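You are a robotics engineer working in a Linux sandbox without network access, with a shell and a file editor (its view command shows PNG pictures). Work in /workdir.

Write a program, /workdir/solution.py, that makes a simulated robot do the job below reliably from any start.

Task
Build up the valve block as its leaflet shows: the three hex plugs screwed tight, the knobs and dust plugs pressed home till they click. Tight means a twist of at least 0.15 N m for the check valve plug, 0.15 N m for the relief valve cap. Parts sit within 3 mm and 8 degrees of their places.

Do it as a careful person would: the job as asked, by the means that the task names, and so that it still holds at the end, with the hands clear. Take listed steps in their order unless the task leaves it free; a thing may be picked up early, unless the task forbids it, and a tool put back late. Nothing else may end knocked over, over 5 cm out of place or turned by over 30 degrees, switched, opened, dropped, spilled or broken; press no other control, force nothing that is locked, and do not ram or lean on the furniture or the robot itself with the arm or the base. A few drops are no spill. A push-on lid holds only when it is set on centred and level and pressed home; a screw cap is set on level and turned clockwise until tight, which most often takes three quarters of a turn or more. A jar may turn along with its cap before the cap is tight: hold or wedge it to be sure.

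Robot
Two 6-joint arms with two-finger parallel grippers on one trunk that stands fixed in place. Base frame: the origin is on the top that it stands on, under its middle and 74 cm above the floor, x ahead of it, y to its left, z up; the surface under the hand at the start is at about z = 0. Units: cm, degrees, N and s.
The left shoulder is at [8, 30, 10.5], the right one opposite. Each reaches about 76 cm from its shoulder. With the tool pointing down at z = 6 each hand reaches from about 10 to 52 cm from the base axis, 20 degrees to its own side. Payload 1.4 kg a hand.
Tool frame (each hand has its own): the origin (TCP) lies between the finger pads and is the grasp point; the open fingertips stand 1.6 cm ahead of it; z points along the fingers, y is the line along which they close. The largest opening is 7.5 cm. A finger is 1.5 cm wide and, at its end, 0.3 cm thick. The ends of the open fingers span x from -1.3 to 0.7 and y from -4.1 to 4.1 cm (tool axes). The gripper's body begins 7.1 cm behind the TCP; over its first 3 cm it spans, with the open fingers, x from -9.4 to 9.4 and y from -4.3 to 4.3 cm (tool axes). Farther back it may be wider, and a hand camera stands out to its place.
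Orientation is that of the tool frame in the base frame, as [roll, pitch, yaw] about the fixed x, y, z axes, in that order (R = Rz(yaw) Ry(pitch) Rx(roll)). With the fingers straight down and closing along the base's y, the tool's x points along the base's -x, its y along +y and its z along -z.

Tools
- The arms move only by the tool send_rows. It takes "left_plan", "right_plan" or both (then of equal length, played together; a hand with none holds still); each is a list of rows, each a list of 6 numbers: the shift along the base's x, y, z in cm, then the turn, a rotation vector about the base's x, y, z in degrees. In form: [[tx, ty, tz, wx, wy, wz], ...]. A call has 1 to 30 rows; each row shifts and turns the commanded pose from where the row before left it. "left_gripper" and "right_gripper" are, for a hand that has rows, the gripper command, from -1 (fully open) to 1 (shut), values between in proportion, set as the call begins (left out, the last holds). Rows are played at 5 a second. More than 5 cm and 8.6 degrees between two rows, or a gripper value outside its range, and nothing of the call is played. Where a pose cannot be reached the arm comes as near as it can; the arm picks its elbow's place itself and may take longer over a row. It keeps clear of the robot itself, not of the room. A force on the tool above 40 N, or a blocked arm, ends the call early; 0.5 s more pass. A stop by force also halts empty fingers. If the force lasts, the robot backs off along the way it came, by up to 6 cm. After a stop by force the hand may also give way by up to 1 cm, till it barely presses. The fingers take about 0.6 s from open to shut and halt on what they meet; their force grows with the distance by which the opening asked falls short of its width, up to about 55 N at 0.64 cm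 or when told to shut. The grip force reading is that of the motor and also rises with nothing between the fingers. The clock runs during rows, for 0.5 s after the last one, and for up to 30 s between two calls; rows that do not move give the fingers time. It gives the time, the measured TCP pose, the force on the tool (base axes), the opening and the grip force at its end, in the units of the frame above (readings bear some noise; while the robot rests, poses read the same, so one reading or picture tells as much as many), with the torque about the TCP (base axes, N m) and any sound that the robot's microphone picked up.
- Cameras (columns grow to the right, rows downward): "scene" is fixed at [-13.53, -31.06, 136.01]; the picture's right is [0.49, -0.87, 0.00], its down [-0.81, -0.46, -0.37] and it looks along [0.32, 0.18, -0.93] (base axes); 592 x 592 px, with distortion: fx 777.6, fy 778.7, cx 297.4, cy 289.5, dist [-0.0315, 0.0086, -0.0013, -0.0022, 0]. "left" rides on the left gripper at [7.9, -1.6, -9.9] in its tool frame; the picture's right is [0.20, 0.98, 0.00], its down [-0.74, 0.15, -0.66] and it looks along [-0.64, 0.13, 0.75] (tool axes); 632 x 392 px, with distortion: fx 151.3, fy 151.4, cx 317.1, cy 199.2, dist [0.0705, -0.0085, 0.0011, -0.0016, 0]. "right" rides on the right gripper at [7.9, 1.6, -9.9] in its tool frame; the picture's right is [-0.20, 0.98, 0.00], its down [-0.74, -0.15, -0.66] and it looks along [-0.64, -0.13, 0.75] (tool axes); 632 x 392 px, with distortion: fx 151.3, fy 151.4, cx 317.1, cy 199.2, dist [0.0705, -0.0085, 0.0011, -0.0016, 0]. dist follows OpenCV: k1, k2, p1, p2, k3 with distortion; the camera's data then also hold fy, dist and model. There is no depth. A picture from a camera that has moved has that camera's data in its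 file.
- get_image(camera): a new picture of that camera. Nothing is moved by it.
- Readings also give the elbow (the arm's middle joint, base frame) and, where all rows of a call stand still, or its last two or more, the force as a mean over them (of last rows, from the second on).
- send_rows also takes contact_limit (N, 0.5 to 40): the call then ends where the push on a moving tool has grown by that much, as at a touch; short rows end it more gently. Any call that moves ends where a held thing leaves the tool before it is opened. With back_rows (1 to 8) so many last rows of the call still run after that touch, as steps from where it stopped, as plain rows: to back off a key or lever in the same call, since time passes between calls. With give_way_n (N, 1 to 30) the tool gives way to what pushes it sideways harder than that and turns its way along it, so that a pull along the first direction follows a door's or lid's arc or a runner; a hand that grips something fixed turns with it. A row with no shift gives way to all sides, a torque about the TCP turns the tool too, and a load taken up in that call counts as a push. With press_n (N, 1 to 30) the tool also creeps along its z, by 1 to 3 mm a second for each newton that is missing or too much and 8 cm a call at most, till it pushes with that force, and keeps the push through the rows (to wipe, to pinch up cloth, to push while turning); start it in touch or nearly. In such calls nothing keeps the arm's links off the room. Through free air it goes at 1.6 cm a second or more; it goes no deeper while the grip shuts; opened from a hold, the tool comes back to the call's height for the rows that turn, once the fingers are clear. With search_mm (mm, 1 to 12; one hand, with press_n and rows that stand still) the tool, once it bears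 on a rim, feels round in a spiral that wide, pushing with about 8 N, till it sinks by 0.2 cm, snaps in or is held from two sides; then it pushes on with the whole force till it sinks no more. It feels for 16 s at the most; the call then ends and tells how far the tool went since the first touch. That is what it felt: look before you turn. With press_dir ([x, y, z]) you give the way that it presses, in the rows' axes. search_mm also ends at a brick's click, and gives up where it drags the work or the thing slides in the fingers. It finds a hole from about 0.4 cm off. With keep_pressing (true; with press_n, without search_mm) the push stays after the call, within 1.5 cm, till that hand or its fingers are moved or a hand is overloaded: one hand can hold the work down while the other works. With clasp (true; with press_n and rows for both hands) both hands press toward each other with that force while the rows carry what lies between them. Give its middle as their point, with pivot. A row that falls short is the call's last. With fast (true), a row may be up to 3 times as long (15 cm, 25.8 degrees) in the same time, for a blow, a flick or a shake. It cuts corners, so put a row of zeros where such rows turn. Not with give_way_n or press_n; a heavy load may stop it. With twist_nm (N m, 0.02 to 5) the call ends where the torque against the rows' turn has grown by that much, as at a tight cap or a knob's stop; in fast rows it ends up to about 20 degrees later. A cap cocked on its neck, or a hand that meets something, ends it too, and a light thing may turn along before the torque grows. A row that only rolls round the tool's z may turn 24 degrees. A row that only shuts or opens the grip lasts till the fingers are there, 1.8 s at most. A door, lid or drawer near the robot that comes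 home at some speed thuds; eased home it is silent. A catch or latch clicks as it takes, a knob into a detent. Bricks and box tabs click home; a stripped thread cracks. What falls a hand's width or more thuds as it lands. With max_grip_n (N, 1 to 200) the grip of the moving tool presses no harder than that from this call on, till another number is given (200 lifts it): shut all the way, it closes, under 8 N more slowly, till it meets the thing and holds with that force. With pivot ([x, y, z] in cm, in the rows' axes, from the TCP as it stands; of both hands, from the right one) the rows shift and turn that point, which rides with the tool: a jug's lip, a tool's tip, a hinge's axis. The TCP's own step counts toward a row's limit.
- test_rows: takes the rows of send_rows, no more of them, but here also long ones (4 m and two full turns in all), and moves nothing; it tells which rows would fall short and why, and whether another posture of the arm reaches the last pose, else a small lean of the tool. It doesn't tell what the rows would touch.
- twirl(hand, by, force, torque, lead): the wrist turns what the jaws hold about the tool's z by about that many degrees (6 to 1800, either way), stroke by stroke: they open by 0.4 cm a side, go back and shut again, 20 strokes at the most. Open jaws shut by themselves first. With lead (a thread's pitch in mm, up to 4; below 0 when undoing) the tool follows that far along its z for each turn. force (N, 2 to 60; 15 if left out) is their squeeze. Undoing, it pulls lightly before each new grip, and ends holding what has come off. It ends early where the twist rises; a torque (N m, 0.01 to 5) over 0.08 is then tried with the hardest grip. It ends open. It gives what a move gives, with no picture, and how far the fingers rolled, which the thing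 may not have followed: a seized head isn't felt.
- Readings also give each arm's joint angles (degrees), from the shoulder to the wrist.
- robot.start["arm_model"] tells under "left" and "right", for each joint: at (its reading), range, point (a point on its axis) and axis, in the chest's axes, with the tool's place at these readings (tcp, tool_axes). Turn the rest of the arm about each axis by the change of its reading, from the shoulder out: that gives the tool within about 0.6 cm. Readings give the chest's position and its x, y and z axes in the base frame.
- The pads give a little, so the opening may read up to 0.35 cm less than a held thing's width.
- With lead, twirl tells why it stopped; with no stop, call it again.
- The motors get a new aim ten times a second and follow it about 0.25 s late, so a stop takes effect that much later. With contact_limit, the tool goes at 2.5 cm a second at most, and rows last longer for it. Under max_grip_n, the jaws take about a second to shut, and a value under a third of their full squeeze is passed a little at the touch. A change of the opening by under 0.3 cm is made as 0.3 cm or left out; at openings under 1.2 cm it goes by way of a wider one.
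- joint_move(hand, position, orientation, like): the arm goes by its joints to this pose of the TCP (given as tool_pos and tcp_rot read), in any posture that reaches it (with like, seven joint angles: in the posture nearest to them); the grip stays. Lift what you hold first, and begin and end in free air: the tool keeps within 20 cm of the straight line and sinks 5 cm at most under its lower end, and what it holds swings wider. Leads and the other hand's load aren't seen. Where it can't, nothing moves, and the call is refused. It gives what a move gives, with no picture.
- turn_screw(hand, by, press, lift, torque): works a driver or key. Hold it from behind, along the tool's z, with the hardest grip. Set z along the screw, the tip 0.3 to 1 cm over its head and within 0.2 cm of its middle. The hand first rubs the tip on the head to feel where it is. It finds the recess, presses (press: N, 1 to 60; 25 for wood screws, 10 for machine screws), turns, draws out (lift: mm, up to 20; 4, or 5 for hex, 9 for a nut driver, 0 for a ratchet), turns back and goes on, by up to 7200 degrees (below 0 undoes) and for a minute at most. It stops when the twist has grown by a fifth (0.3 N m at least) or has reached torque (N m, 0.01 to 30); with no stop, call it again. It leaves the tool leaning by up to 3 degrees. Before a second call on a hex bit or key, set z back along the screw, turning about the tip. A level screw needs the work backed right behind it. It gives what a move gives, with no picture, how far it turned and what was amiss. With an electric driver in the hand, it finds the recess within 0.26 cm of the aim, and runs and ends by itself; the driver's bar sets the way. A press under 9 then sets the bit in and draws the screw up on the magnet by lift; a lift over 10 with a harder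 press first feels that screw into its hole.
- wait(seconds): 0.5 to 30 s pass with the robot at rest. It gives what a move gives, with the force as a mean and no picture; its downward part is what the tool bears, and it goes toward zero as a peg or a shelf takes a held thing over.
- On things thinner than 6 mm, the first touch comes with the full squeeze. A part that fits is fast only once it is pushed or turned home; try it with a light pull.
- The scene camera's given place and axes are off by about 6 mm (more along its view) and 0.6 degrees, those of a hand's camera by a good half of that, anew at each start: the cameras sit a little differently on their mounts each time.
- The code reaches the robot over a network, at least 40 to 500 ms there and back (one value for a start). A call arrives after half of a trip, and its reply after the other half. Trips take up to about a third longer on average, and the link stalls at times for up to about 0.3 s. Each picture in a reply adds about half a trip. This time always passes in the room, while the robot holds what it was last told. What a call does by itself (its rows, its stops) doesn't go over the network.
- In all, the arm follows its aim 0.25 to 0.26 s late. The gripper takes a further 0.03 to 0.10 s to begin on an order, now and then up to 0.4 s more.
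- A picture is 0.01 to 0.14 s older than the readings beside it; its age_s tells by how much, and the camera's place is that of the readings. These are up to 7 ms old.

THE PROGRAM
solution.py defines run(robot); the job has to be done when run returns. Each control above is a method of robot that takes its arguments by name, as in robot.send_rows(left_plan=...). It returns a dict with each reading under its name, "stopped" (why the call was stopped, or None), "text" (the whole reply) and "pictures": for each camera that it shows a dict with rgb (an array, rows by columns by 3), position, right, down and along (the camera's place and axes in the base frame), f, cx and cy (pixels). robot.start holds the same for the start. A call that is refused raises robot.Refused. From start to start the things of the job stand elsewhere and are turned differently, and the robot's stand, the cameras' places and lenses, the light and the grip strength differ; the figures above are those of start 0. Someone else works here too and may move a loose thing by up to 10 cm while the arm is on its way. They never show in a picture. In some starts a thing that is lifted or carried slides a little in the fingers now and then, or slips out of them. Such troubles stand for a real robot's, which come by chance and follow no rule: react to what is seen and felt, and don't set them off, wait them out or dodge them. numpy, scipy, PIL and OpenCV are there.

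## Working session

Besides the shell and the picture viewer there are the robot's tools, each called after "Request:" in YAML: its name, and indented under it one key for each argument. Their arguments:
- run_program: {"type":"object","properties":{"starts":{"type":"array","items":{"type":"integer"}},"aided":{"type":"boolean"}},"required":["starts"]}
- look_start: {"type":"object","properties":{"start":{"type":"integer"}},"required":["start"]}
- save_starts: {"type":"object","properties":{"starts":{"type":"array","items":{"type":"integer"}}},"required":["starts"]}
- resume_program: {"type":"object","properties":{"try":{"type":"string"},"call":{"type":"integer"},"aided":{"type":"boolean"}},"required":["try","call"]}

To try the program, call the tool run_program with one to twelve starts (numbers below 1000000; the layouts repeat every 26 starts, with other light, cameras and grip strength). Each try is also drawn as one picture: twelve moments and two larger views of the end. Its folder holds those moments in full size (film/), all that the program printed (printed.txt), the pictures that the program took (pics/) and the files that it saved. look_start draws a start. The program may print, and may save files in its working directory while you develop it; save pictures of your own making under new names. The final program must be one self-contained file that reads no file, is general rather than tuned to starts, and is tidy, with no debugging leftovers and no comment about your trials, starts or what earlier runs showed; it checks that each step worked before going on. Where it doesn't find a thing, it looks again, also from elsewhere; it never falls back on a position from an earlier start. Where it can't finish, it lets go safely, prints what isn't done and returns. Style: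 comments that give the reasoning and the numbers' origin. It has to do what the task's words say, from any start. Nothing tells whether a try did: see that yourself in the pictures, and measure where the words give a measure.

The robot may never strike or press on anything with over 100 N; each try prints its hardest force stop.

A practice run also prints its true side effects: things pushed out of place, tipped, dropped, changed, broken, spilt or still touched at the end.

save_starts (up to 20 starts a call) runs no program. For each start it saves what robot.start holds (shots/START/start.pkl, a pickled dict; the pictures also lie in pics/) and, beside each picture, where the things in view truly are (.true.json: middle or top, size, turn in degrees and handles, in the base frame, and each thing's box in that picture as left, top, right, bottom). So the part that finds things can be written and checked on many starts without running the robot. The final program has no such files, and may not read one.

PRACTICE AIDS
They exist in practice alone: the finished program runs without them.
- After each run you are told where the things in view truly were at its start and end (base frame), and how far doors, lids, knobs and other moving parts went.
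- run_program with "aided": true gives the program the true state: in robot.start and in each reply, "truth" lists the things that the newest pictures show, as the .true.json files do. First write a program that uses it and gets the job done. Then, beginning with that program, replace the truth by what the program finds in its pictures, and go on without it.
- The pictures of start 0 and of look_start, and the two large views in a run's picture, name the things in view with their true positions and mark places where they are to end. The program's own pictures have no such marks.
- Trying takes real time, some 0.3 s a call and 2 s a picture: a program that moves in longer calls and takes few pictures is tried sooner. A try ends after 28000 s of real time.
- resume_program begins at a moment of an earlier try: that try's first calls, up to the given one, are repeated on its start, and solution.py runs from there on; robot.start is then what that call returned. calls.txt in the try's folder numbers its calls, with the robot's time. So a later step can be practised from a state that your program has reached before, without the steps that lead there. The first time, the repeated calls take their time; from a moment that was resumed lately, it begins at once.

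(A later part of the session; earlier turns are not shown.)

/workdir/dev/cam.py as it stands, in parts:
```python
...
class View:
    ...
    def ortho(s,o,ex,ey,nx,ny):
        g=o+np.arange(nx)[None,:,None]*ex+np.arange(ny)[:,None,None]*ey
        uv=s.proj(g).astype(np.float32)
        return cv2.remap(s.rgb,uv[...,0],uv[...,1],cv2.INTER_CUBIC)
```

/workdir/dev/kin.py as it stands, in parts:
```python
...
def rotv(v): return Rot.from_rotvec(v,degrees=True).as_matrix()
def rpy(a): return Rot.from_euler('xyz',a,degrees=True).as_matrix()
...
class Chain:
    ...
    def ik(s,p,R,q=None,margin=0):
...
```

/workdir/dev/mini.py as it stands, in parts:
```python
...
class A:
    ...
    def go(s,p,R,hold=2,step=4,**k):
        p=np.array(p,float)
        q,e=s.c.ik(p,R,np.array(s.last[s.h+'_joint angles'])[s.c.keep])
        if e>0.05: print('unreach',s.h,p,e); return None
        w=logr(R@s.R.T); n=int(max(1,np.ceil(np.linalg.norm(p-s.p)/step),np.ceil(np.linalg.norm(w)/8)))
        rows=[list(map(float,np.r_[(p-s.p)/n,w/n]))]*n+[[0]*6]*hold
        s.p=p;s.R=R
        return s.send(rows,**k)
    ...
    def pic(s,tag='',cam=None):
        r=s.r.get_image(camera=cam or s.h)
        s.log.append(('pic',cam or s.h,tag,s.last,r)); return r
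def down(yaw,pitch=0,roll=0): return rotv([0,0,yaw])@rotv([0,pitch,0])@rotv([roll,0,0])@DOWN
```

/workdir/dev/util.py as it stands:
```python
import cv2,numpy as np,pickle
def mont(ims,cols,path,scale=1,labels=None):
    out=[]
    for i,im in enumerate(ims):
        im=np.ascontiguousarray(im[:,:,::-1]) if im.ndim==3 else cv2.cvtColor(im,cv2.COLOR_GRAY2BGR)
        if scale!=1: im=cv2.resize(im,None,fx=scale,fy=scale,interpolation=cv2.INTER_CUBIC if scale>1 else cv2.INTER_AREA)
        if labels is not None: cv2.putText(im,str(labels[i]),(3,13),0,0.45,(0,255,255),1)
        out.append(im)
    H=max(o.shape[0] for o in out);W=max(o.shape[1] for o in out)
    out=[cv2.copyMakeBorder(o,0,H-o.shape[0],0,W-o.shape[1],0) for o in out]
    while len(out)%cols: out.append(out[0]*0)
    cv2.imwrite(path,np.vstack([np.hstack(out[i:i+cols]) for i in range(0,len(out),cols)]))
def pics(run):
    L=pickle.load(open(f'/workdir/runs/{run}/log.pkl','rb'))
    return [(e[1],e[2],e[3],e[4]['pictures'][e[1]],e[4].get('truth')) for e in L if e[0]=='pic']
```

View /workdir/v/a.png

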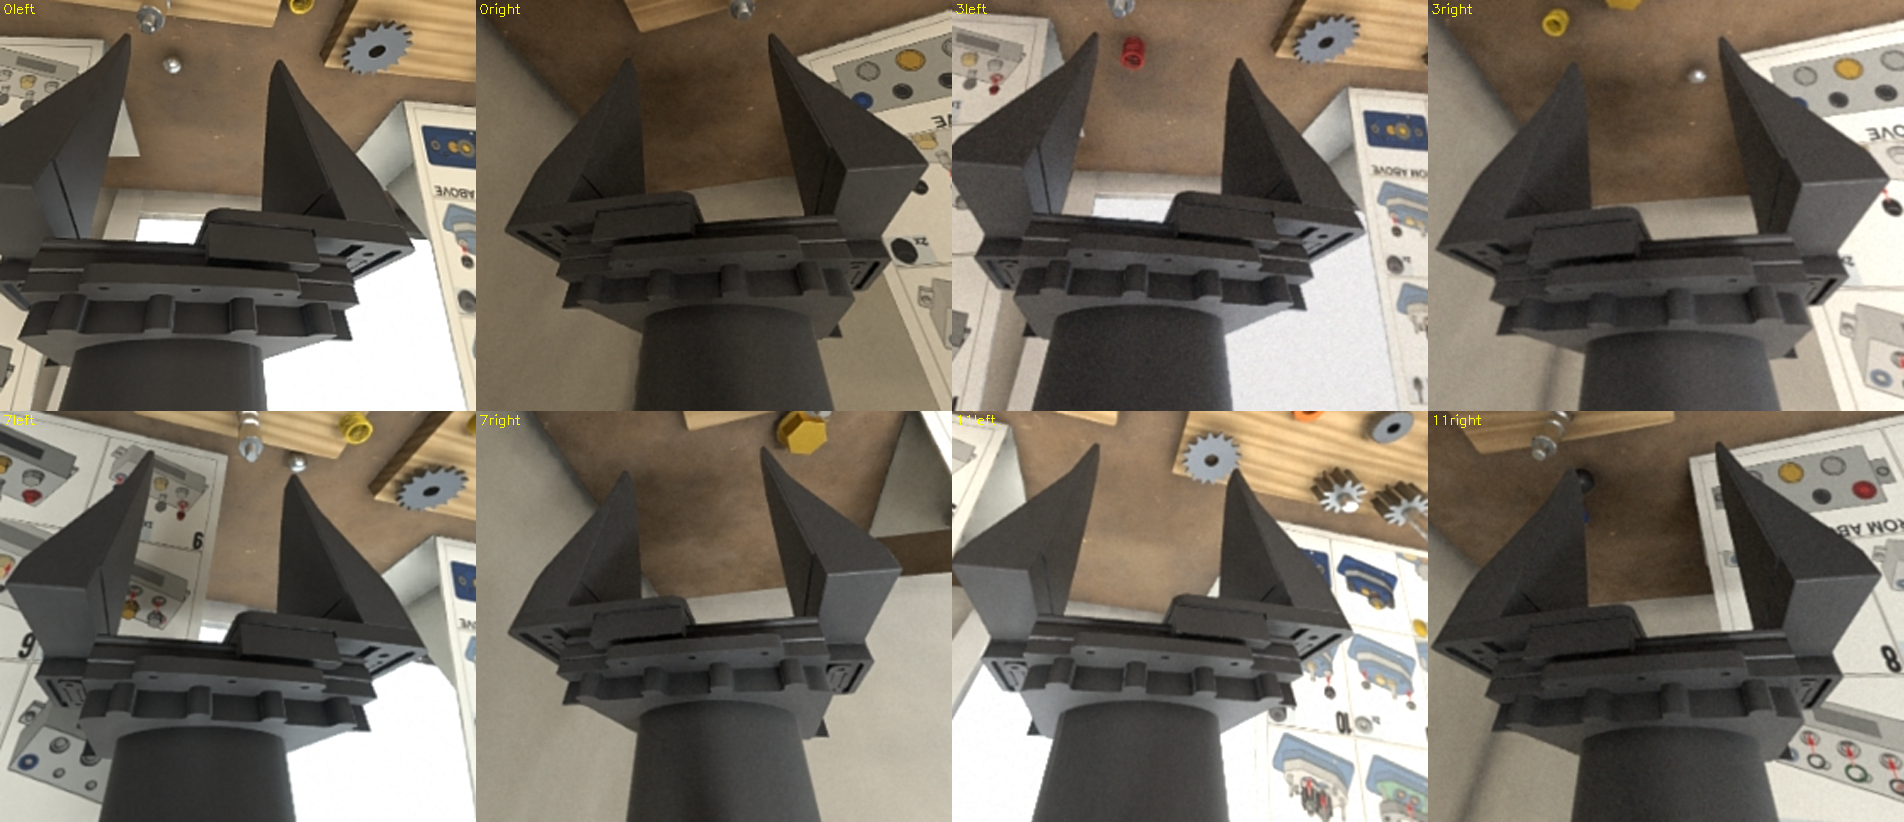

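```bash
cd /workdir && cat > dev/exp3.py <<'E'
def run(robot):
    log=[]
    L=A(robot,'left',log);Rr=A(robot,'right',log)
    Rr.go([30,-18,13],down(20)); L.go([30,20,13],down(-10))
    for yaw in (-35,0,45,90,140):
      for g in (-1,1):
        Rr.go([26,-3,9.5],down(yaw),hold=6,grip=g); Rr.pic('own')
        for p,R in (([31,13,10],down(-30,-10)),([24,14,12],down(-35,-25))):
            L.go(p,R,hold=6); L.pic('other')
    pickle.dump(log,open('log.pkl','wb'))
E
cat dev/kin.py dev/mini.py dev/exp3.py > solution.py; python3 - <<'E'
import json,numpy as np
by={0:0,1:5,2:-5,3:0,4:-30,5:0,6:0,7:5,8:-10,9:-10,10:-10,11:-10,12:-10,13:-20,14:0,15:-10,16:0,17:0,18:0,19:0,20:-10,21:0,22:-10,23:0,24:-5,25:0}
pts=[]
for s in range(26):
    d=json.load(open(f'/workdir/shots/{s}/pics/000_scene.true.json'))
    sp=[t['centre'] for t in d['things'] if t['name']=='valve spool']
    print(s,[(round(a[0],1),round(a[1]-by[s],1)) for a in sp],end=' | ')
    for t in d['things']:
        if 'o-ring' not in t['name'] and t['name']!='valve spool' and s!=21: pts.append((t['centre'][0],t['centre'][1],t['centre'][1]-by[s]))
pts=np.array(pts); print(pts.min(0),pts.max(0))
import cv2
im=np.zeros((480,1100,3),np.uint8)+255
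for x,y,yr in pts: cv2.circle(im,(int(550-yr*9),int(480-x*9)),3,(0,0,200),-1)
cv2.rectangle(im,(550-106,480-283),(550+106,480-190),(0,0,0),1)
cv2.imwrite('/workdir/v/a.png',im)
r=np.minimum(np.hypot(pts[:,0]-6,pts[:,1]-30),np.hypot(pts[:,0]-6,pts[:,1]+30)); print(np.sort(r)[:8].round(1),np.sort(r)[-12:].round(1))
E
```

```text
0 [(39.7, 26.0), (39.7, -26.4)] | 1 [(39.7, 26.0), (38.3, -24.3)] | 2 [(39.2, 26.5), (39.7, -26.4)] | 3 [(38.7, 26.5), (36.8, -26.4)] | 4 [(39.7, 26.0), (39.7, -26.4)] | 5 [(39.7, 26.0), (39.7, -26.4)] | 6 [(39.3, 28.1), (40.6, -27.1)] | 7 [(39.7, 26.0), (39.7, -26.4)] | 8 [(39.7, 26.0), (40.0, -25.6)] | 9 [(38.1, 28.0), (40.0, -29.1)] | 10 [(39.7, 26.0), (40.0, -29.4)] | 11 [(39.7, 26.0), (39.7, -26.4)] | 12 [(40.2, 25.2), (40.4, -27.6)] | 13 [(38.6, 26.7), (39.7, -26.4)] | 14 [(39.1, 26.7), (40.6, -25.0)] | 15 [(39.7, 26.0), (39.7, -26.4)] | 16 [(39.7, 26.0), (38.0, -27.5)] | 17 [(38.4, 27.2), (39.7, -26.4)] | 18 [(39.1, 26.7), (39.7, -26.4)] | 19 [(34.0, 27.7), (39.7, -26.4)] | 20 [(39.7, 26.0), (39.7, -26.4)] | 21 [(40.1, 21.3), (39.7, -31.4)] | 22 [(39.1, 24.2), (39.7, -26.4)] | 23 [(38.8, 25.6), (39.7, -26.4)] | 24 [(39.9, 25.7), (39.7, -26.4)] | 25 [(39.4, 28.2), (36.0, -30.8)] | [  7.6 -62.5 -43.3] [50.3 41.8 40.3]
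[ 7.4  9.   9.2  9.6 10.3 10.3 10.7 10.7] [44.2 44.8 45.  45.1 45.6 45.7 45.8 46.  46.  46.3 51.1 51.9]
```

Request:
run_program:
  starts: [0]

```text
start 0: the program ran to its end; ended at 91 s after 62 calls; force stops 0; side effects: none; picture: runs/007_start0/film.png
truly, at the start (base frame, cm): steel ball middle [47.6, 26.6, 1.0], turned 126.0 degrees; check spring middle [39.7, 36.6, 1.0], turned -165.0 degrees; check valve o-ring middle [22.3, 32.2, 2.9], turned -90.0 degrees; return spring middle [32.5, 8.5, 1.1], turned 88.0 degrees; valve spool middle [39.7, 26.0, 4.5], turned -90.0 degrees; steel ball middle [33.1, -23.4, 2.8], turned 1.0 degrees; check spring middle [18.4, 4.3, 1.0], turned 58.0 degrees; check valve o-ring middle [22.3, -32.6, 2.9], turned -90.0 degrees; return spring middle [32.0, -41.7, 1.1], turned 22.0 degrees; valve spool middle [39.7, -26.4, 4.5], turned -90.0 degrees; relief poppet middle [26.7, 19.3, 2.7], turned -86.0 degrees; relief spring middle [18.0, 34.5, 1.4], turned -23.0 degrees; relief valve o-ring middle [33.9, -32.6, 2.9], turned -90.0 degrees; check valve plug middle [20.4, 25.1, 3.2], turned -30.0 degrees; spool knob middle [37.7, 14.0, 1.3], turned -94.0 degrees; dust plug middle [30.5, 36.5, 1.2], turned -164.0 degrees
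truly, at the end (base frame, cm): steel ball middle [47.6, 26.6, 1.0], turned 126.0 degrees; check spring middle [39.7, 36.6, 1.0], turned -165.0 degrees; check valve o-ring middle [22.3, 32.2, 2.9], turned -90.0 degrees; return spring middle [32.5, 8.5, 1.1], turned 88.0 degrees; valve spool middle [39.7, 26.0, 4.5], turned -90.0 degrees; steel ball middle [33.1, -23.4, 2.8], turned 1.0 degrees; check spring middle [18.4, 4.3, 1.0], turned 58.0 degrees; check valve o-ring middle [22.3, -32.6, 2.9], turned -90.0 degrees; return spring middle [32.0, -41.7, 1.1], turned 22.0 degrees; valve spool middle [39.7, -26.4, 4.5], turned -90.0 degrees; relief poppet middle [26.7, 19.3, 2.7], turned -86.0 degrees; relief spring middle [18.0, 34.5, 1.4], turned -23.0 degrees; relief valve o-ring middle [33.9, -32.6, 2.9], turned -90.0 degrees; check valve plug middle [20.4, 25.1, 3.2], turned -30.0 degrees; spool knob middle [37.7, 14.0, 1.3], turned -94.0 degrees; dust plug middle [30.5, 36.5, 1.2], turned -164.0 degrees
left None ['left hand out of reach, approached as far as the arm can: row 1 (row 1: the arm would meet the other arm; short by 1.5 cm and 3.0 degrees)']
left None ['left hand out of reach, approached as far as the arm can: row 2 (row 2: the arm would meet the other arm; short by 2.3 cm and 5.0 degrees)']
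```

View /workdir/v/a.png

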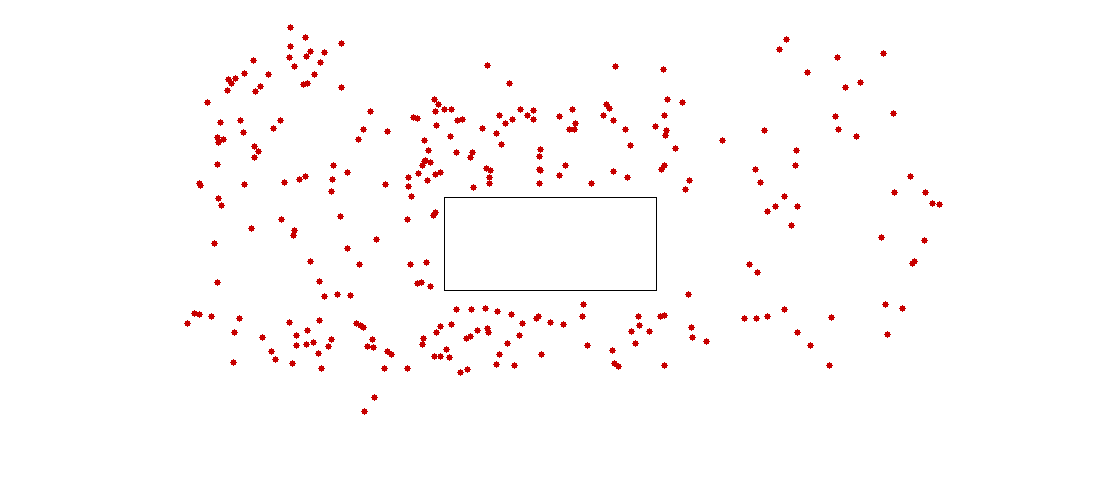

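```bash
cd /workdir/dev
python3 -c "
from util import *
P=pics('007_start0')
idx=[i for i,p in enumerate(P) if p[1]=='other']
idx=[1,2,7,8,13,14,19,20,22,23,26,28]
mont([P[i][3]['rgb'][80:392,0:400] for i in idx],4,'../v/a.png',1.2,labels=idx)
"
```

```text
(no output)
```

View /workdir/v/a.png

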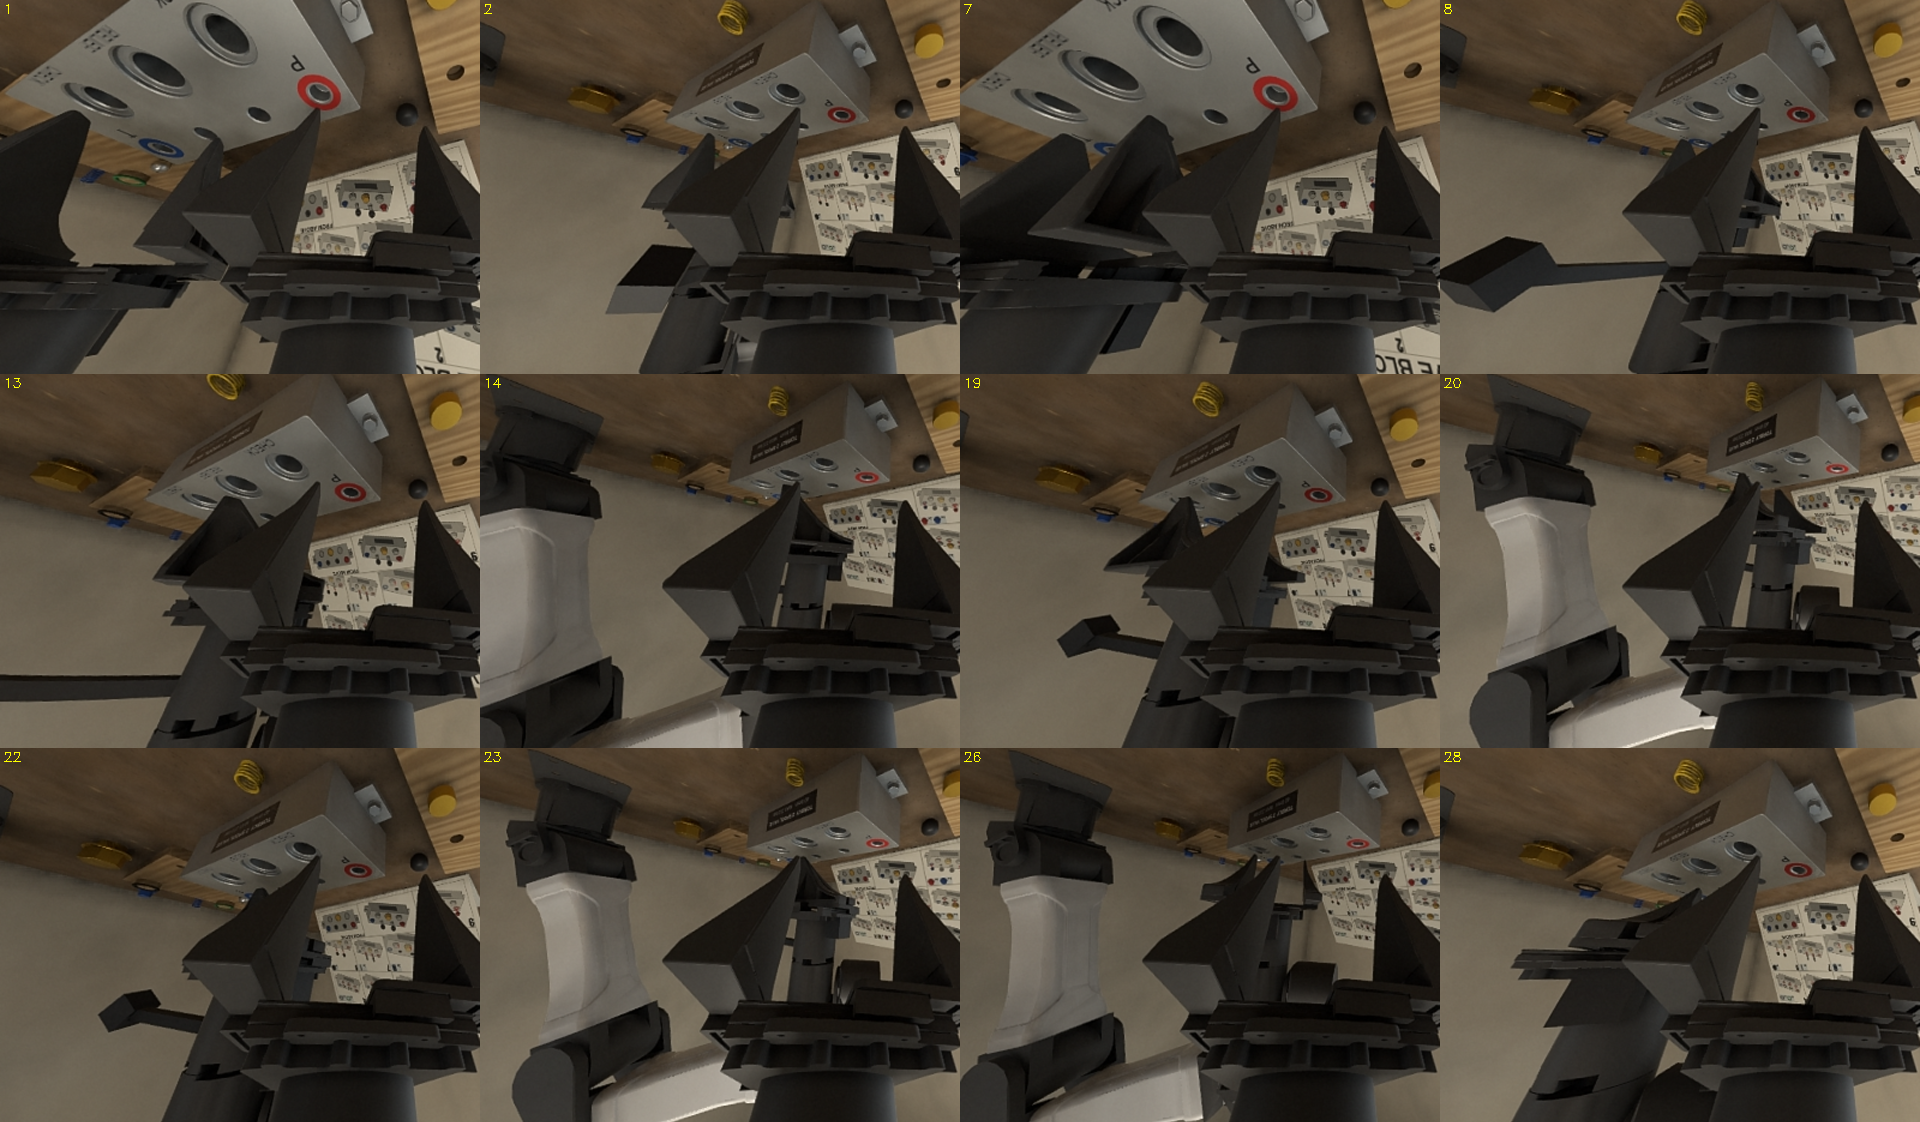

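```bash
cd /workdir && cat > dev/exp4.py <<'E'
def run(robot):
    log=[]
    L=A(robot,'left',log)
    c=np.array(robot.start['pictures']['scene']['position'])
    p=np.array([27,46,17.]); d=(p-c)/np.linalg.norm(p-c)
    z=np.array([0,0,-1.]); z=z-d*(z@d); z/=np.linalg.norm(z)
    y=-d; R0=np.c_[np.cross(y,z),y,z]
    L.go([32,34,15],down(0))
    for roll in (0,-45,-90,-135):
      for g in (-1,0.4,1):
        if L.go(p,R0@rotv([0,0,roll]),hold=6,grip=g): L.pic('g',cam='scene')
    pickle.dump(log,open('log.pkl','wb'))
E
cat dev/kin.py dev/mini.py dev/exp4.py > solution.py
```

```text
(no output)
```

Request:
run_program:
  starts: [17]

```text
start 17: the program ran to its end; ended at 25 s after 19 calls; force stops 0; side effects: none; picture: runs/008_start17/film.png
truly, at the start (base frame, cm): steel ball middle [33.0, -4.6, 1.0], turned -149.0 degrees; check spring middle [16.4, 6.8, 1.0], turned 85.0 degrees; check valve o-ring middle [21.8, 35.4, 2.9], turned -97.0 degrees; return spring middle [33.7, 27.2, 2.9], turned 63.0 degrees; valve spool middle [38.4, 27.2, 4.5], turned -97.0 degrees; steel ball middle [45.6, -12.6, 1.0], turned 72.0 degrees; check spring middle [15.2, -9.5, 1.0], turned 148.0 degrees; check valve o-ring middle [22.3, -32.6, 2.9], turned -90.0 degrees; return spring middle [34.9, -27.3, 2.9], turned -78.0 degrees; valve spool middle [39.7, -26.4, 4.5], turned -90.0 degrees; relief poppet middle [14.1, 25.7, 0.9], turned 27.0 degrees; relief spring middle [20.5, 22.2, 3.2], turned 22.0 degrees; relief valve o-ring middle [33.9, -32.6, 2.9], turned -90.0 degrees; check valve plug middle [27.9, 33.2, 3.2], turned 21.0 degrees; spool knob middle [39.1, 7.5, 1.3], turned -136.0 degrees; dust plug middle [15.7, 14.1, 1.2],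 turned 61.0 degrees
truly, at the end (base frame, cm): steel ball middle [33.0, -4.6, 1.0], turned -149.0 degrees; check spring middle [16.4, 6.8, 1.0], turned 85.0 degrees; check valve o-ring middle [21.8, 35.4, 2.9], turned -97.0 degrees; return spring middle [33.7, 27.2, 2.9], turned 63.0 degrees; valve spool middle [38.4, 27.2, 4.5], turned -97.0 degrees; steel ball middle [45.6, -12.6, 1.0], turned 72.0 degrees; check spring middle [15.2, -9.5, 1.0], turned 148.0 degrees; check valve o-ring middle [22.3, -32.6, 2.9], turned -90.0 degrees; return spring middle [34.9, -27.3, 2.9], turned -78.0 degrees; valve spool middle [39.7, -26.4, 4.5], turned -90.0 degrees; relief poppet middle [14.1, 25.7, 0.9], turned 27.0 degrees; relief spring middle [20.5, 22.2, 3.2], turned 22.0 degrees; relief valve o-ring middle [33.9, -32.6, 2.9], turned -90.0 degrees; check valve plug middle [27.9, 33.2, 3.2], turned 21.0 degrees; spool knob middle [39.1, 7.5, 1.3], turned -136.0 degrees; dust plug middle [15.7, 14.1, 1.2], turned 61.0 degrees
unreach left [27. 46. 17.] 0.7538992192372885
unreach left [27. 46. 17.] 0.7538992192372885
unreach left [27. 46. 17.] 0.7538992192372885
```

```bash
cd /workdir/dev && cat > g1.py <<'E'
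from util import *; from cam import *; from kin import *
P=pics('008_start17'); ims=[]
for i,ax in ((0,0),(2,0),(3,None),(4,None),(6,1),(8,1))[:6]:
    if i>=len(P): continue
    h,tag,r,p,_=P[i]; v=View(p); t=np.array(r['left_tool_pos']);R=rpy(r['left_tcp_rot'])
    d=R.T@(t-v.c); print(i,np.round(d,1),r['left_width'])
    e=np.cross([0,0,1],d); e/=np.linalg.norm(e); e=R@e
    s=.04; im=v.ortho(t-e*12-R[:,2]*14,e*s,R[:,2]*s,600,450)
    im=(255*(im/255.)**.6).astype(np.uint8)
    for k in range(-12,13):
        for j in range(-14,5): cv2.circle(im,(int((k+12)/s),int((j+14)/s)),1 if (k%5 or j%5) else 3,(255,255,0),-1)
    print(' e in tool',np.round(R.T@e,2))
    ims.append(im)
mont(ims,3,'../v/a.png')
E
python3 g1.py
```

```text
0 [ -1.3 -44.3   0.7] 7.52
 e in tool [ 1.   -0.03 -0.  ]
2 [ -1.1 -44.3   0.7] 0.0
 e in tool [ 1.   -0.02 -0.  ]
3 [ 30.5 -32.2   0.8] 7.52
 e in tool [0.73 0.69 0.  ]
4 [ 30.5 -32.1   0.7] 2.24
 e in tool [0.72 0.69 0.  ]
6 [44.1 -1.1  0.1] 7.52
 e in tool [ 0.03  1.   -0.  ]
8 [44.2 -1.   0.2] 0.0
 e in tool [0.02 1.   0.  ]
```

View /workdir/v/a.png

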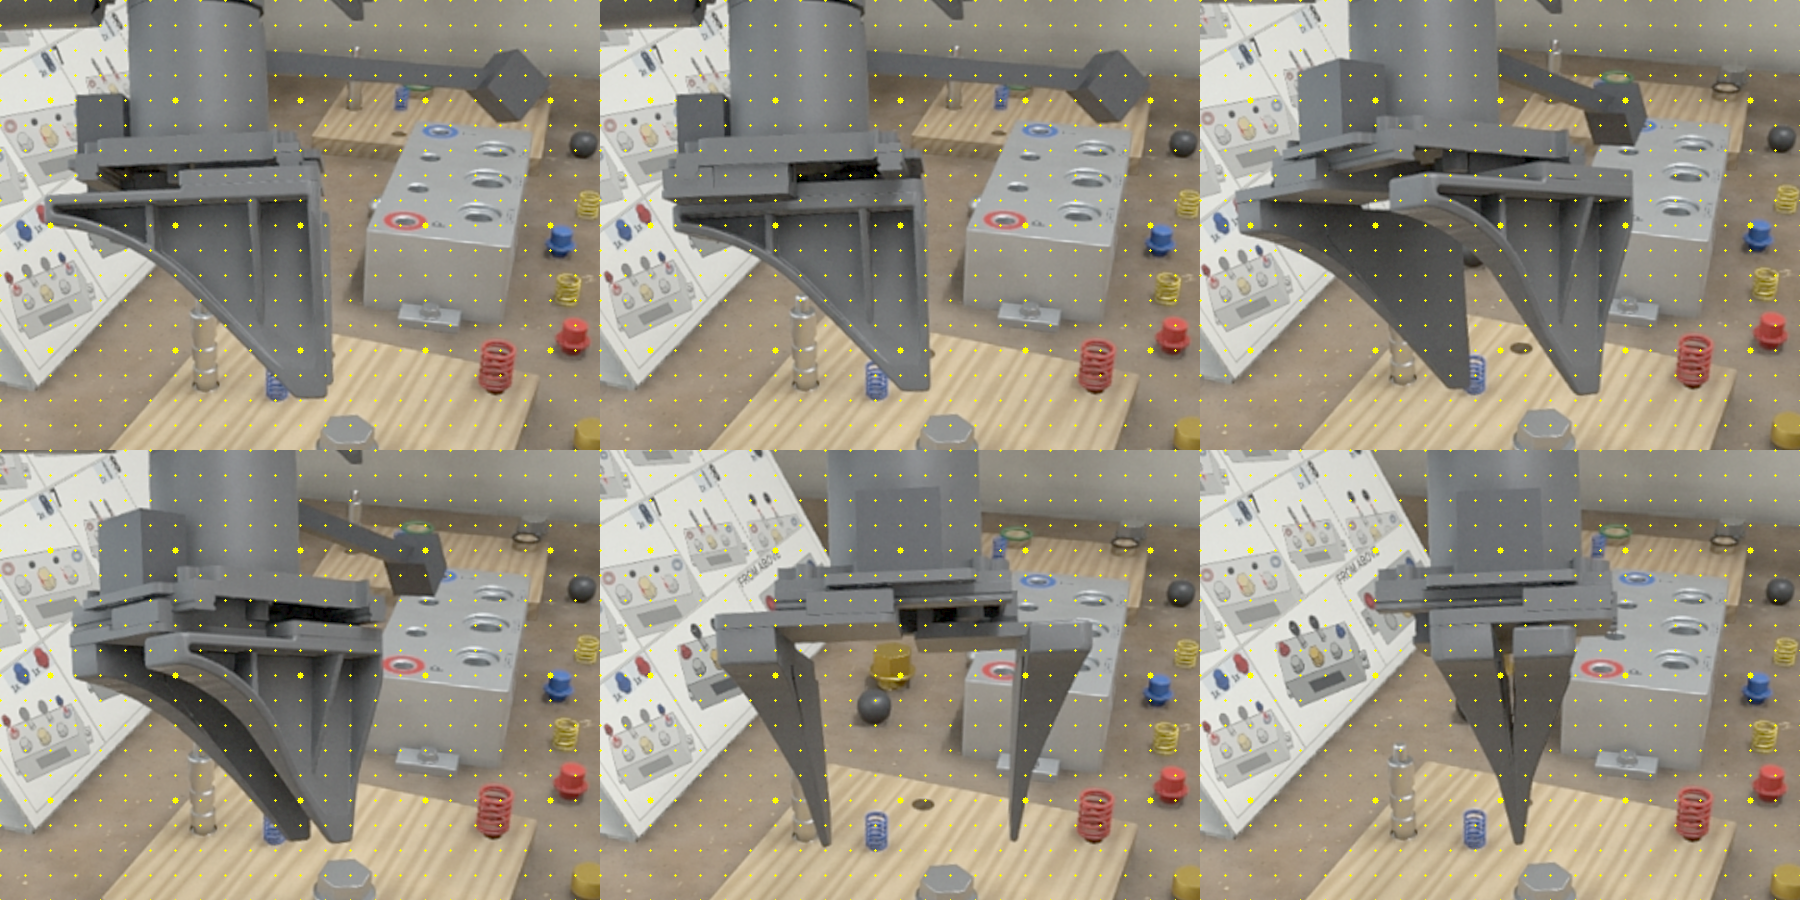

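```bash
cd /workdir/dev
cat > d1.py <<'E'
from util import *; from kin import *
np.set_printoptions(linewidth=200,suppress=True)
for run in ('006_start0','006_start7'):
  st=pickle.load(open('../shots/%s/start.pkl'%run.split('start')[1],'rb'))
  L=pickle.load(open(f'../runs/{run}/log.pkl','rb'))
  for h in('left','right'):
    c=Chain(st,h); q0=c.q0; U=[];S=[]
    for e in L:
        if e[0]=='move' and e[1]==h:
            r=e[4]; q=c.ik(np.array(r[h+'_tool_pos']),rpy(r[h+'_tcp_rot']),np.array(r[h+'_joint angles'])[c.keep])[0]; qc=c.ik(e[2],e[3],q)[0]
            U.append(qc-q);S.append(q-q0);q0=q
    U=np.array(U)[1:-2];S=np.array(S)[1:-2]
    print(run,h)
    for j in range(6): print('  J',j,'up',np.round(U[S[:,j]>1,j],2),'dn',np.round(U[S[:,j]<-1,j],2))
E
python3 d1.py
cat > l1.py <<'E'
from util import *; from cam import *
by={0:0,1:5,2:-5,3:0,4:-30,5:0,6:0,7:5,8:-10,9:-10,10:-10,11:-10,12:-10,13:-20,14:0,15:-10,16:0,17:0,18:0,19:0,20:-10,21:-5,22:-10,23:0,24:-5,25:0}
# leaflet corners read off the scene montages: top-left, top-right, bottom-right, bottom-left
obs={0:[(245,46),(474,128),(418,266),(221,189)],5:[(86,9),(349,4),(344,174),(120,180)],6:[(70,83),(321,48),(331,204),None],7:[(128,21),(413,68),(376,239),None],14:[(102,127),(309,75),(323,200),(155,246)],16:[(55,159),(273,53),(312,184),(135,274)],23:[None,(189,12),(265,146),(120,299)],25:[(111,137),(314,74),(335,203),(166,262)],10:[(76,152),(249,22),None,(160,264)],15:[(96,189),(235,54),None,(186,273)],20:[(104,228),(214,117),None,None],18:[(66,186),(227,65),(288,193),None],24:[(434,72),(585,257),None,(351,181)],12:[None,(109,78),None,(103,372)]}
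for k in range(4):
    A=np.zeros((3,3));b=np.zeros(3);rs=[]
    for s,o in obs.items():
        if o[k] is None: continue
        v=View(pickle.load(open(f'../shots/{s}/start.pkl','rb'))['pictures']['scene']); d=v.ray(np.array(o[k],float)); M=np.eye(3)-np.outer(d,d); c=v.c-[0,by[s],0]; A+=M;b+=M@c; rs.append((M,c))
    X=np.linalg.solve(A,b); print(np.round(X,1),[round(float(np.linalg.norm(M@(X-c))),1) for M,c in rs])
ims=[]
for s in (4,20,24,1):
    v=View(pickle.load(open(f'../shots/{s}/start.pkl','rb'))['pictures']['scene'])
    im=v.ortho(np.array([75,90+by[s],0.]),np.array([0,-.2,0]),np.array([-.2,0,0]),800,400)
    for x in range(0,80,10):
        for y in range(-70,90,10): cv2.circle(im,(int((90-y)*5),int((75-x)*5)),2 if x and y else 4,(0,255,255),-1)
    ims.append(im)
mont(ims,2,'../v/a.png')
E
python3 l1.py
```

```text
006_start0 left
  J 0 up [0.22 0.34 0.13 0.17 0.22 0.09 0.37 0.52] dn [-0.29  0.08 -0.1  -0.    0.04]
  J 1 up [1.26 1.24 0.81 0.74 1.14 1.59 1.34 2.05] dn [-0.98 -1.22 -1.12 -1.38 -1.03]
  J 2 up [0.36 1.07 1.47 0.75 1.33 0.66] dn [-0.99 -1.05 -0.33 -0.7  -0.98 -1.38 -1.1  -2.15]
  J 3 up [0.45 0.55 0.07 0.23 0.42 0.37 1.32] dn [-0.41 -1.17 -1.47 -0.66 -1.31 -0.34 -0.73]
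  J 4 up [0.57 0.65 0.67 0.87 1.01 0.92] dn [-0.65 -0.45 -0.38 -0.69 -0.55 -0.6  -0.49]
  J 5 up [0.47 0.43 0.81 0.6  0.66 0.94 0.68] dn [-0.85 -0.7  -0.8  -0.62 -0.84 -0.51 -0.58]
006_start0 right
  J 0 up [0.16 0.2  0.05 0.25 0.07 0.18 0.29] dn [-0.23 -0.37 -0.41 -0.42 -0.5  -0.36]
  J 1 up [0.61 0.44 0.79 0.86 0.74 1.07 0.41] dn [-1.22 -1.17 -1.44 -0.92 -1.43 -1.19 -1.05]
  J 2 up [0.9  0.78 1.01 0.65 0.78 0.4  0.69] dn [-0.9  -0.59 -0.7  -0.88 -0.8  -1.25 -0.4 ]
  J 3 up [0.47 0.53 0.72 0.58 0.76] dn [-0.27 -0.62 -0.81 -0.64 -0.33 -0.2  -0.67]
  J 4 up [0.77 0.53 0.64 0.73 0.52] dn [-0.6  -0.81 -0.7  -0.71 -0.66]
  J 5 up [0.76 0.66 0.15 0.38 0.48 0.54 0.61] dn [-0.64 -0.49 -0.37 -0.62 -0.66 -0.67 -0.53]
006_start7 left
  J 0 up [0.58 0.51 0.29 0.18 0.45 0.27 0.77 0.4 ] dn [-0.33  0.17 -0.57 -0.06 -0.17]
  J 1 up [1.33 1.04 1.34 0.89 1.   1.41 1.43 1.47] dn [-1.27 -1.17 -0.96 -1.01 -1.15]
  J 2 up [0.87 1.09 0.99 0.58 0.84 0.75] dn [-1.14 -0.7  -1.04 -1.18 -0.9  -1.08 -1.15 -0.96]
  J 3 up [0.48 0.18 0.42 0.62 0.21 0.44 0.36] dn [-0.85 -0.87 -0.85 -0.38 -0.67 -0.52 -0.38]
  J 4 up [0.29 0.45 0.58 0.64 0.52 0.64 0.55] dn [-0.38 -0.3  -0.62 -0.31 -0.46 -0.23 -0.53]
  J 5 up [0.73 0.38 0.31 0.76 0.54 0.63 0.62] dn [-0.18 -0.23 -0.21 -0.52 -0.45 -0.31 -0.07]
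006_start7 right
  J 0 up [-0.04 -0.08  0.03  0.39  0.26  0.01  0.08] dn [-0.32 -0.28 -0.22 -0.51 -0.46 -0.32]
  J 1 up [0.58 0.67 1.15 0.89 0.82 0.95 0.82] dn [-1.32 -1.52 -1.68 -1.13 -1.69 -1.39 -1.05]
  J 2 up [0.77 1.32 1.19 0.75 1.03 0.76 0.83] dn [-0.72 -0.82 -0.98 -1.48 -1.01]
  J 3 up [0.5  0.57 0.65 0.63 1.06] dn [-0.49 -1.04 -0.49 -0.93 -0.44 -0.41 -0.43]
  J 4 up [0.47 0.47 0.55 0.48 0.35] dn [-0.46 -0.63 -0.88 -0.57 -0.49]
  J 5 up [0.25 0.47 0.23 0.47 0.52 0.37 0.4 ] dn [-0.93 -0.61 -0.59 -0.48 -0.67 -0.94 -0.58]
[56.1 20.8 33. ] [2.9, 5.6, 4.1, 2.5, 2.7, 2.1, 2.3, 1.6, 4.7, 4.1, 2.5, 3.7]
[ 57.  -17.2  34.4] [4.7, 5.6, 4.3, 3.4, 2.7, 3.4, 4.1, 0.8, 0.6, 2.7, 2.3, 2.4, 4.2, 2.8]
[ 43.8 -17.3  11.4] [5.5, 4.8, 3.7, 4.3, 3.0, 2.4, 3.0, 2.3, 2.3]
[43.3 19.6  8.3] [3.2, 6.8, 2.0, 2.1, 2.5, 2.7, 1.2, 3.5, 3.3, 3.7]
```

View /workdir/v/a.png

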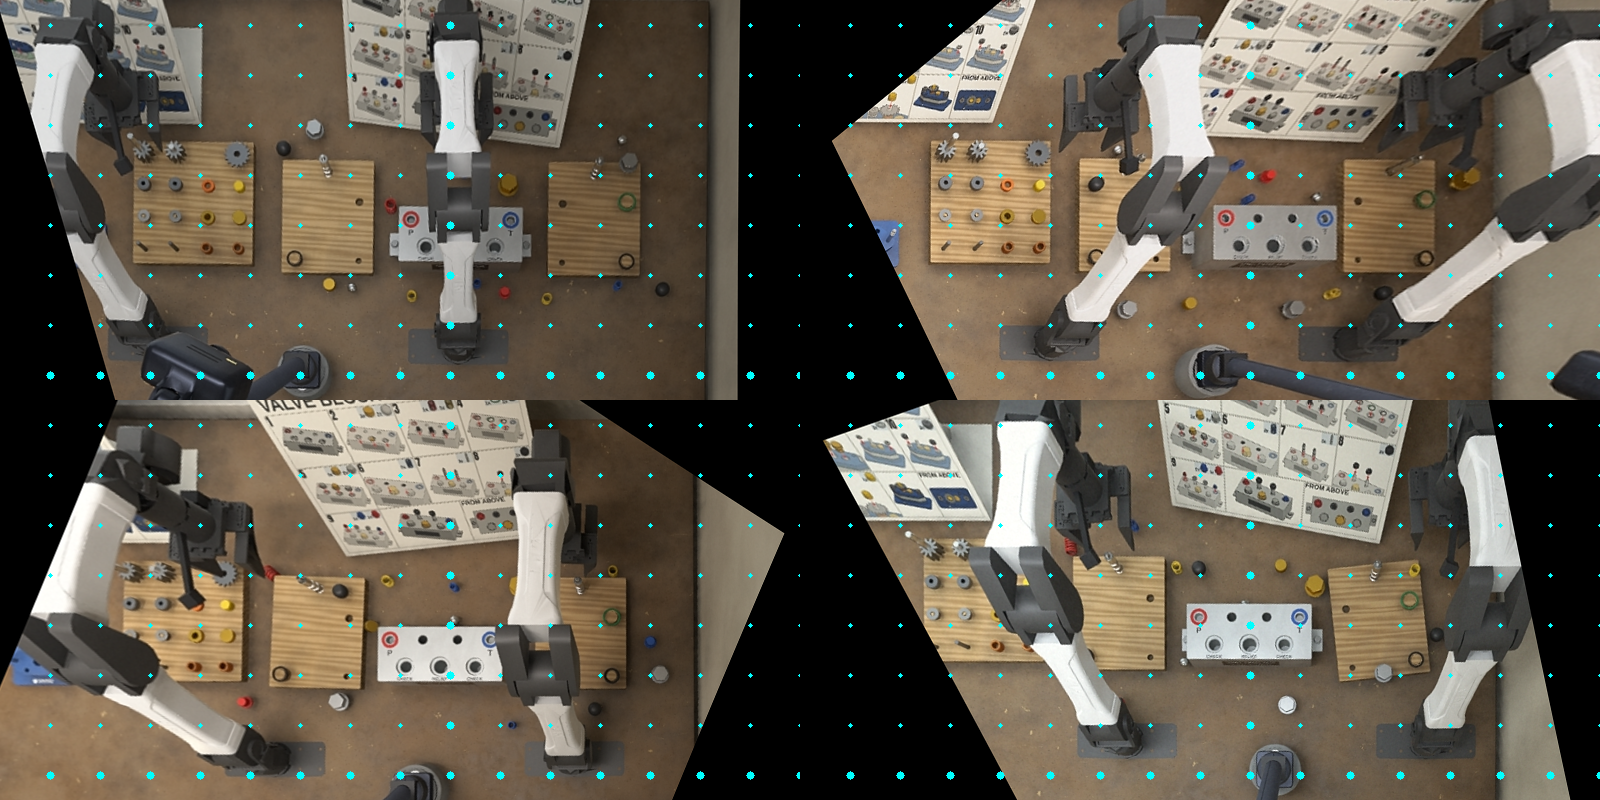

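```bash
mkdir -p /workdir/src && cd /workdir
cat > src/10_base.py <<'E'
"""Builds up the valve block in the order of its leaflet.

Units are cm, degrees and N. A pose is a position and a rotation matrix in the base frame.
"""
import copy

import cv2
import numpy as np
from scipy.ndimage import map_coordinates
from scipy.optimize import least_squares, minimize
from scipy.spatial.transform import Rotation

UP = np.array([0.0, 0.0, 1.0])
DOWN = np.diag([-1.0, 1.0, -1.0])  # fingers straight down, closing along the base's y


class Trouble(Exception):
    """A step did not work; the caller may look again and try anew."""


def turn(vector):
    """Rotation matrices of rotation vectors in degrees (any leading shape)."""
    vector = np.asarray(vector, float)
    flat = Rotation.from_rotvec(vector.reshape(-1, 3), degrees=True).as_matrix()
    return flat.reshape(vector.shape[:-1] + (3, 3))


def turn_of(matrix):
    """Rotation vectors in degrees of rotation matrices (any leading shape)."""
    flat = Rotation.from_matrix(matrix.reshape(-1, 3, 3)).as_rotvec(degrees=True)
    return flat.reshape(matrix.shape[:-2] + (3,))


def norm(vector):
    return np.linalg.norm(vector, axis=-1)


def unit(vector):
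    return vector / (norm(vector)[..., None] + 1e-12)


def apply(matrix, vector):
    return (matrix @ np.asarray(vector, float)[..., None])[..., 0]


def transposed(matrix):
    return np.swapaxes(matrix, -1, -2)


def circle(count):
    angle = np.arange(count) * 2 * np.pi / count
    return np.c_[np.cos(angle), np.sin(angle), np.zeros(count)]


def sample(image, pixels):
    return map_coordinates(image, [pixels[..., 1], pixels[..., 0]], order=1, mode="nearest")


class View:
    """A picture with its lens and its camera's pose."""

    # The hand lens's polynomial folds back beyond this squared radius, which is just
    # outside the picture's corners.
    FOLD = 6.5

    def __init__(self, picture):
        self.rgb = np.ascontiguousarray(picture["rgb"])
        self.eye = np.array(picture["position"], float)
        axes = np.array([picture["right"], picture["down"], picture["along"]], float).T
        self.axes = Rotation.from_matrix(axes).as_matrix()
        self.focal = np.array([picture["f"], picture.get("fy", picture["f"])], float)
        self.centre = np.array([picture["cx"], picture["cy"]], float)
        self.lens = np.array(picture.get("dist", np.zeros(5)), float)
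        self.size = np.array(self.rgb.shape[1::-1])
        self.cache = {}

    def moved(self, step, pivot):
        """The same picture with the camera shifted by step[:3] and turned by step[3:]."""
        other, spin = copy.copy(self), turn(step[3:])
        other.axes = spin @ self.axes
        other.eye = pivot + spin @ (self.eye - pivot) + step[:3]
        return other

    def _bend(self, x, y):
        k1, k2, p1, p2, k3 = self.lens
        r2 = np.minimum(x * x + y * y, self.FOLD)
        gain = 1 + r2 * (k1 + r2 * (k2 + r2 * k3))
        x, y = np.clip(x, -3, 3), np.clip(y, -3, 3)
        return gain, 2 * p1 * x * y + p2 * (r2 + 2 * x * x), p1 * (r2 + 2 * y * y) + 2 * p2 * x * y

    def pixel(self, points):
        local = (np.asarray(points, float) - self.eye) @ self.axes
        depth = np.maximum(local[..., 2], 0.05)
        x, y = local[..., 0] / depth, local[..., 1] / depth
        gain, dx, dy = self._bend(x, y)
        return np.stack([x * gain + dx, y * gain + dy], -1) * self.focal + self.centre

    def ray(self, pixels):
        bent = (np.asarray(pixels, float) - self.centre) / self.focal
        x, y = bent[..., 0], bent[..., 1]
        for _ in range(10):
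            gain, dx, dy = self._bend(x, y)
            x, y = (bent[..., 0] - dx) / gain, (bent[..., 1] - dy) / gain
        return unit(np.stack([x, y, np.ones_like(x)], -1) @ self.axes.T)

    def ground(self, pixels, height):
        """Where the pixels' rays meet the level plane at that height."""
        ray = self.ray(pixels)
        return self.eye + ray * ((height - self.eye[2]) / np.minimum(ray[..., 2], -1e-3))[..., None]

    def holds(self, points, border=4):
        pixels = self.pixel(points)
        ahead = (np.asarray(points) - self.eye) @ self.axes[:, 2] > 1
        return ahead & ((pixels >= border) & (pixels < self.size - 1 - border)).all(-1)
E
cd dev && cat > lib.py <<'E'
import glob,sys
_src=''.join(open(f).read()+'\n\n' for f in sorted(glob.glob('/workdir/src/*.py')))
open('/workdir/dev/_all.py','w').write(_src)
from _all import *
from util import mont,pics
import pickle
np.set_printoptions(linewidth=200,suppress=True,precision=2)
def start(s): return pickle.load(open(f'/workdir/shots/{s%26}/start.pkl','rb'))
def rpy(a): return Rotation.from_euler('xyz',a,degrees=True).as_matrix()
E
cat > f2.py <<'E'
from lib import *
P=pics('006_start0')
for i in (0,1,2,3,4,14,15,16,17):
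    h,tag,r,p,_=P[i]; v=View(p); Rt=rpy(r[h+'_tcp_rot']); print(h,Rt.T@(v.eye-r[h+'_tool_pos']),Rotation.from_matrix(Rt.T@v.axes).as_euler('xyz',degrees=True),r[h+'_width'])
ims=[]
for i,b in ((3,(200,160,400,290)),(15,(240,160,400,290)),(2,(240,160,400,290)),(14,(240,160,440,290))):
    im=P[i][3]['rgb'][b[1]:b[3],b[0]:b[2]]; ims.append((255*(im/255.)**.55).astype(np.uint8))
mont(ims,2,'../v/a.png',4.5)
E
python3 f2.py
```

```text
left [ 7.82 -1.74 -9.91] [-41.02  -0.05  78.3 ] 7.49
left [ 8.01 -1.66 -9.93] [-41.01  -0.01  78.29] 2.62
left [ 7.95 -1.7  -9.9 ] [-41.03  -0.01  78.32] 0.0
left [ 7.99 -1.74 -9.93] [-41.01   0.05  78.23] 7.42
left [ 8.01 -1.71 -9.89] [-41.04   0.05  78.24] 2.59
right [ 7.85  1.71 -9.89] [-40.97  -0.01 101.68] 7.49
right [ 7.85  1.72 -9.93] [-40.99   0.04 101.66] 2.59
right [ 7.79  1.68 -9.91] [-40.97   0.05 101.7 ] 0.0
right [ 7.82  1.64 -9.88] [-41.06   0.01 101.66] 7.49
```

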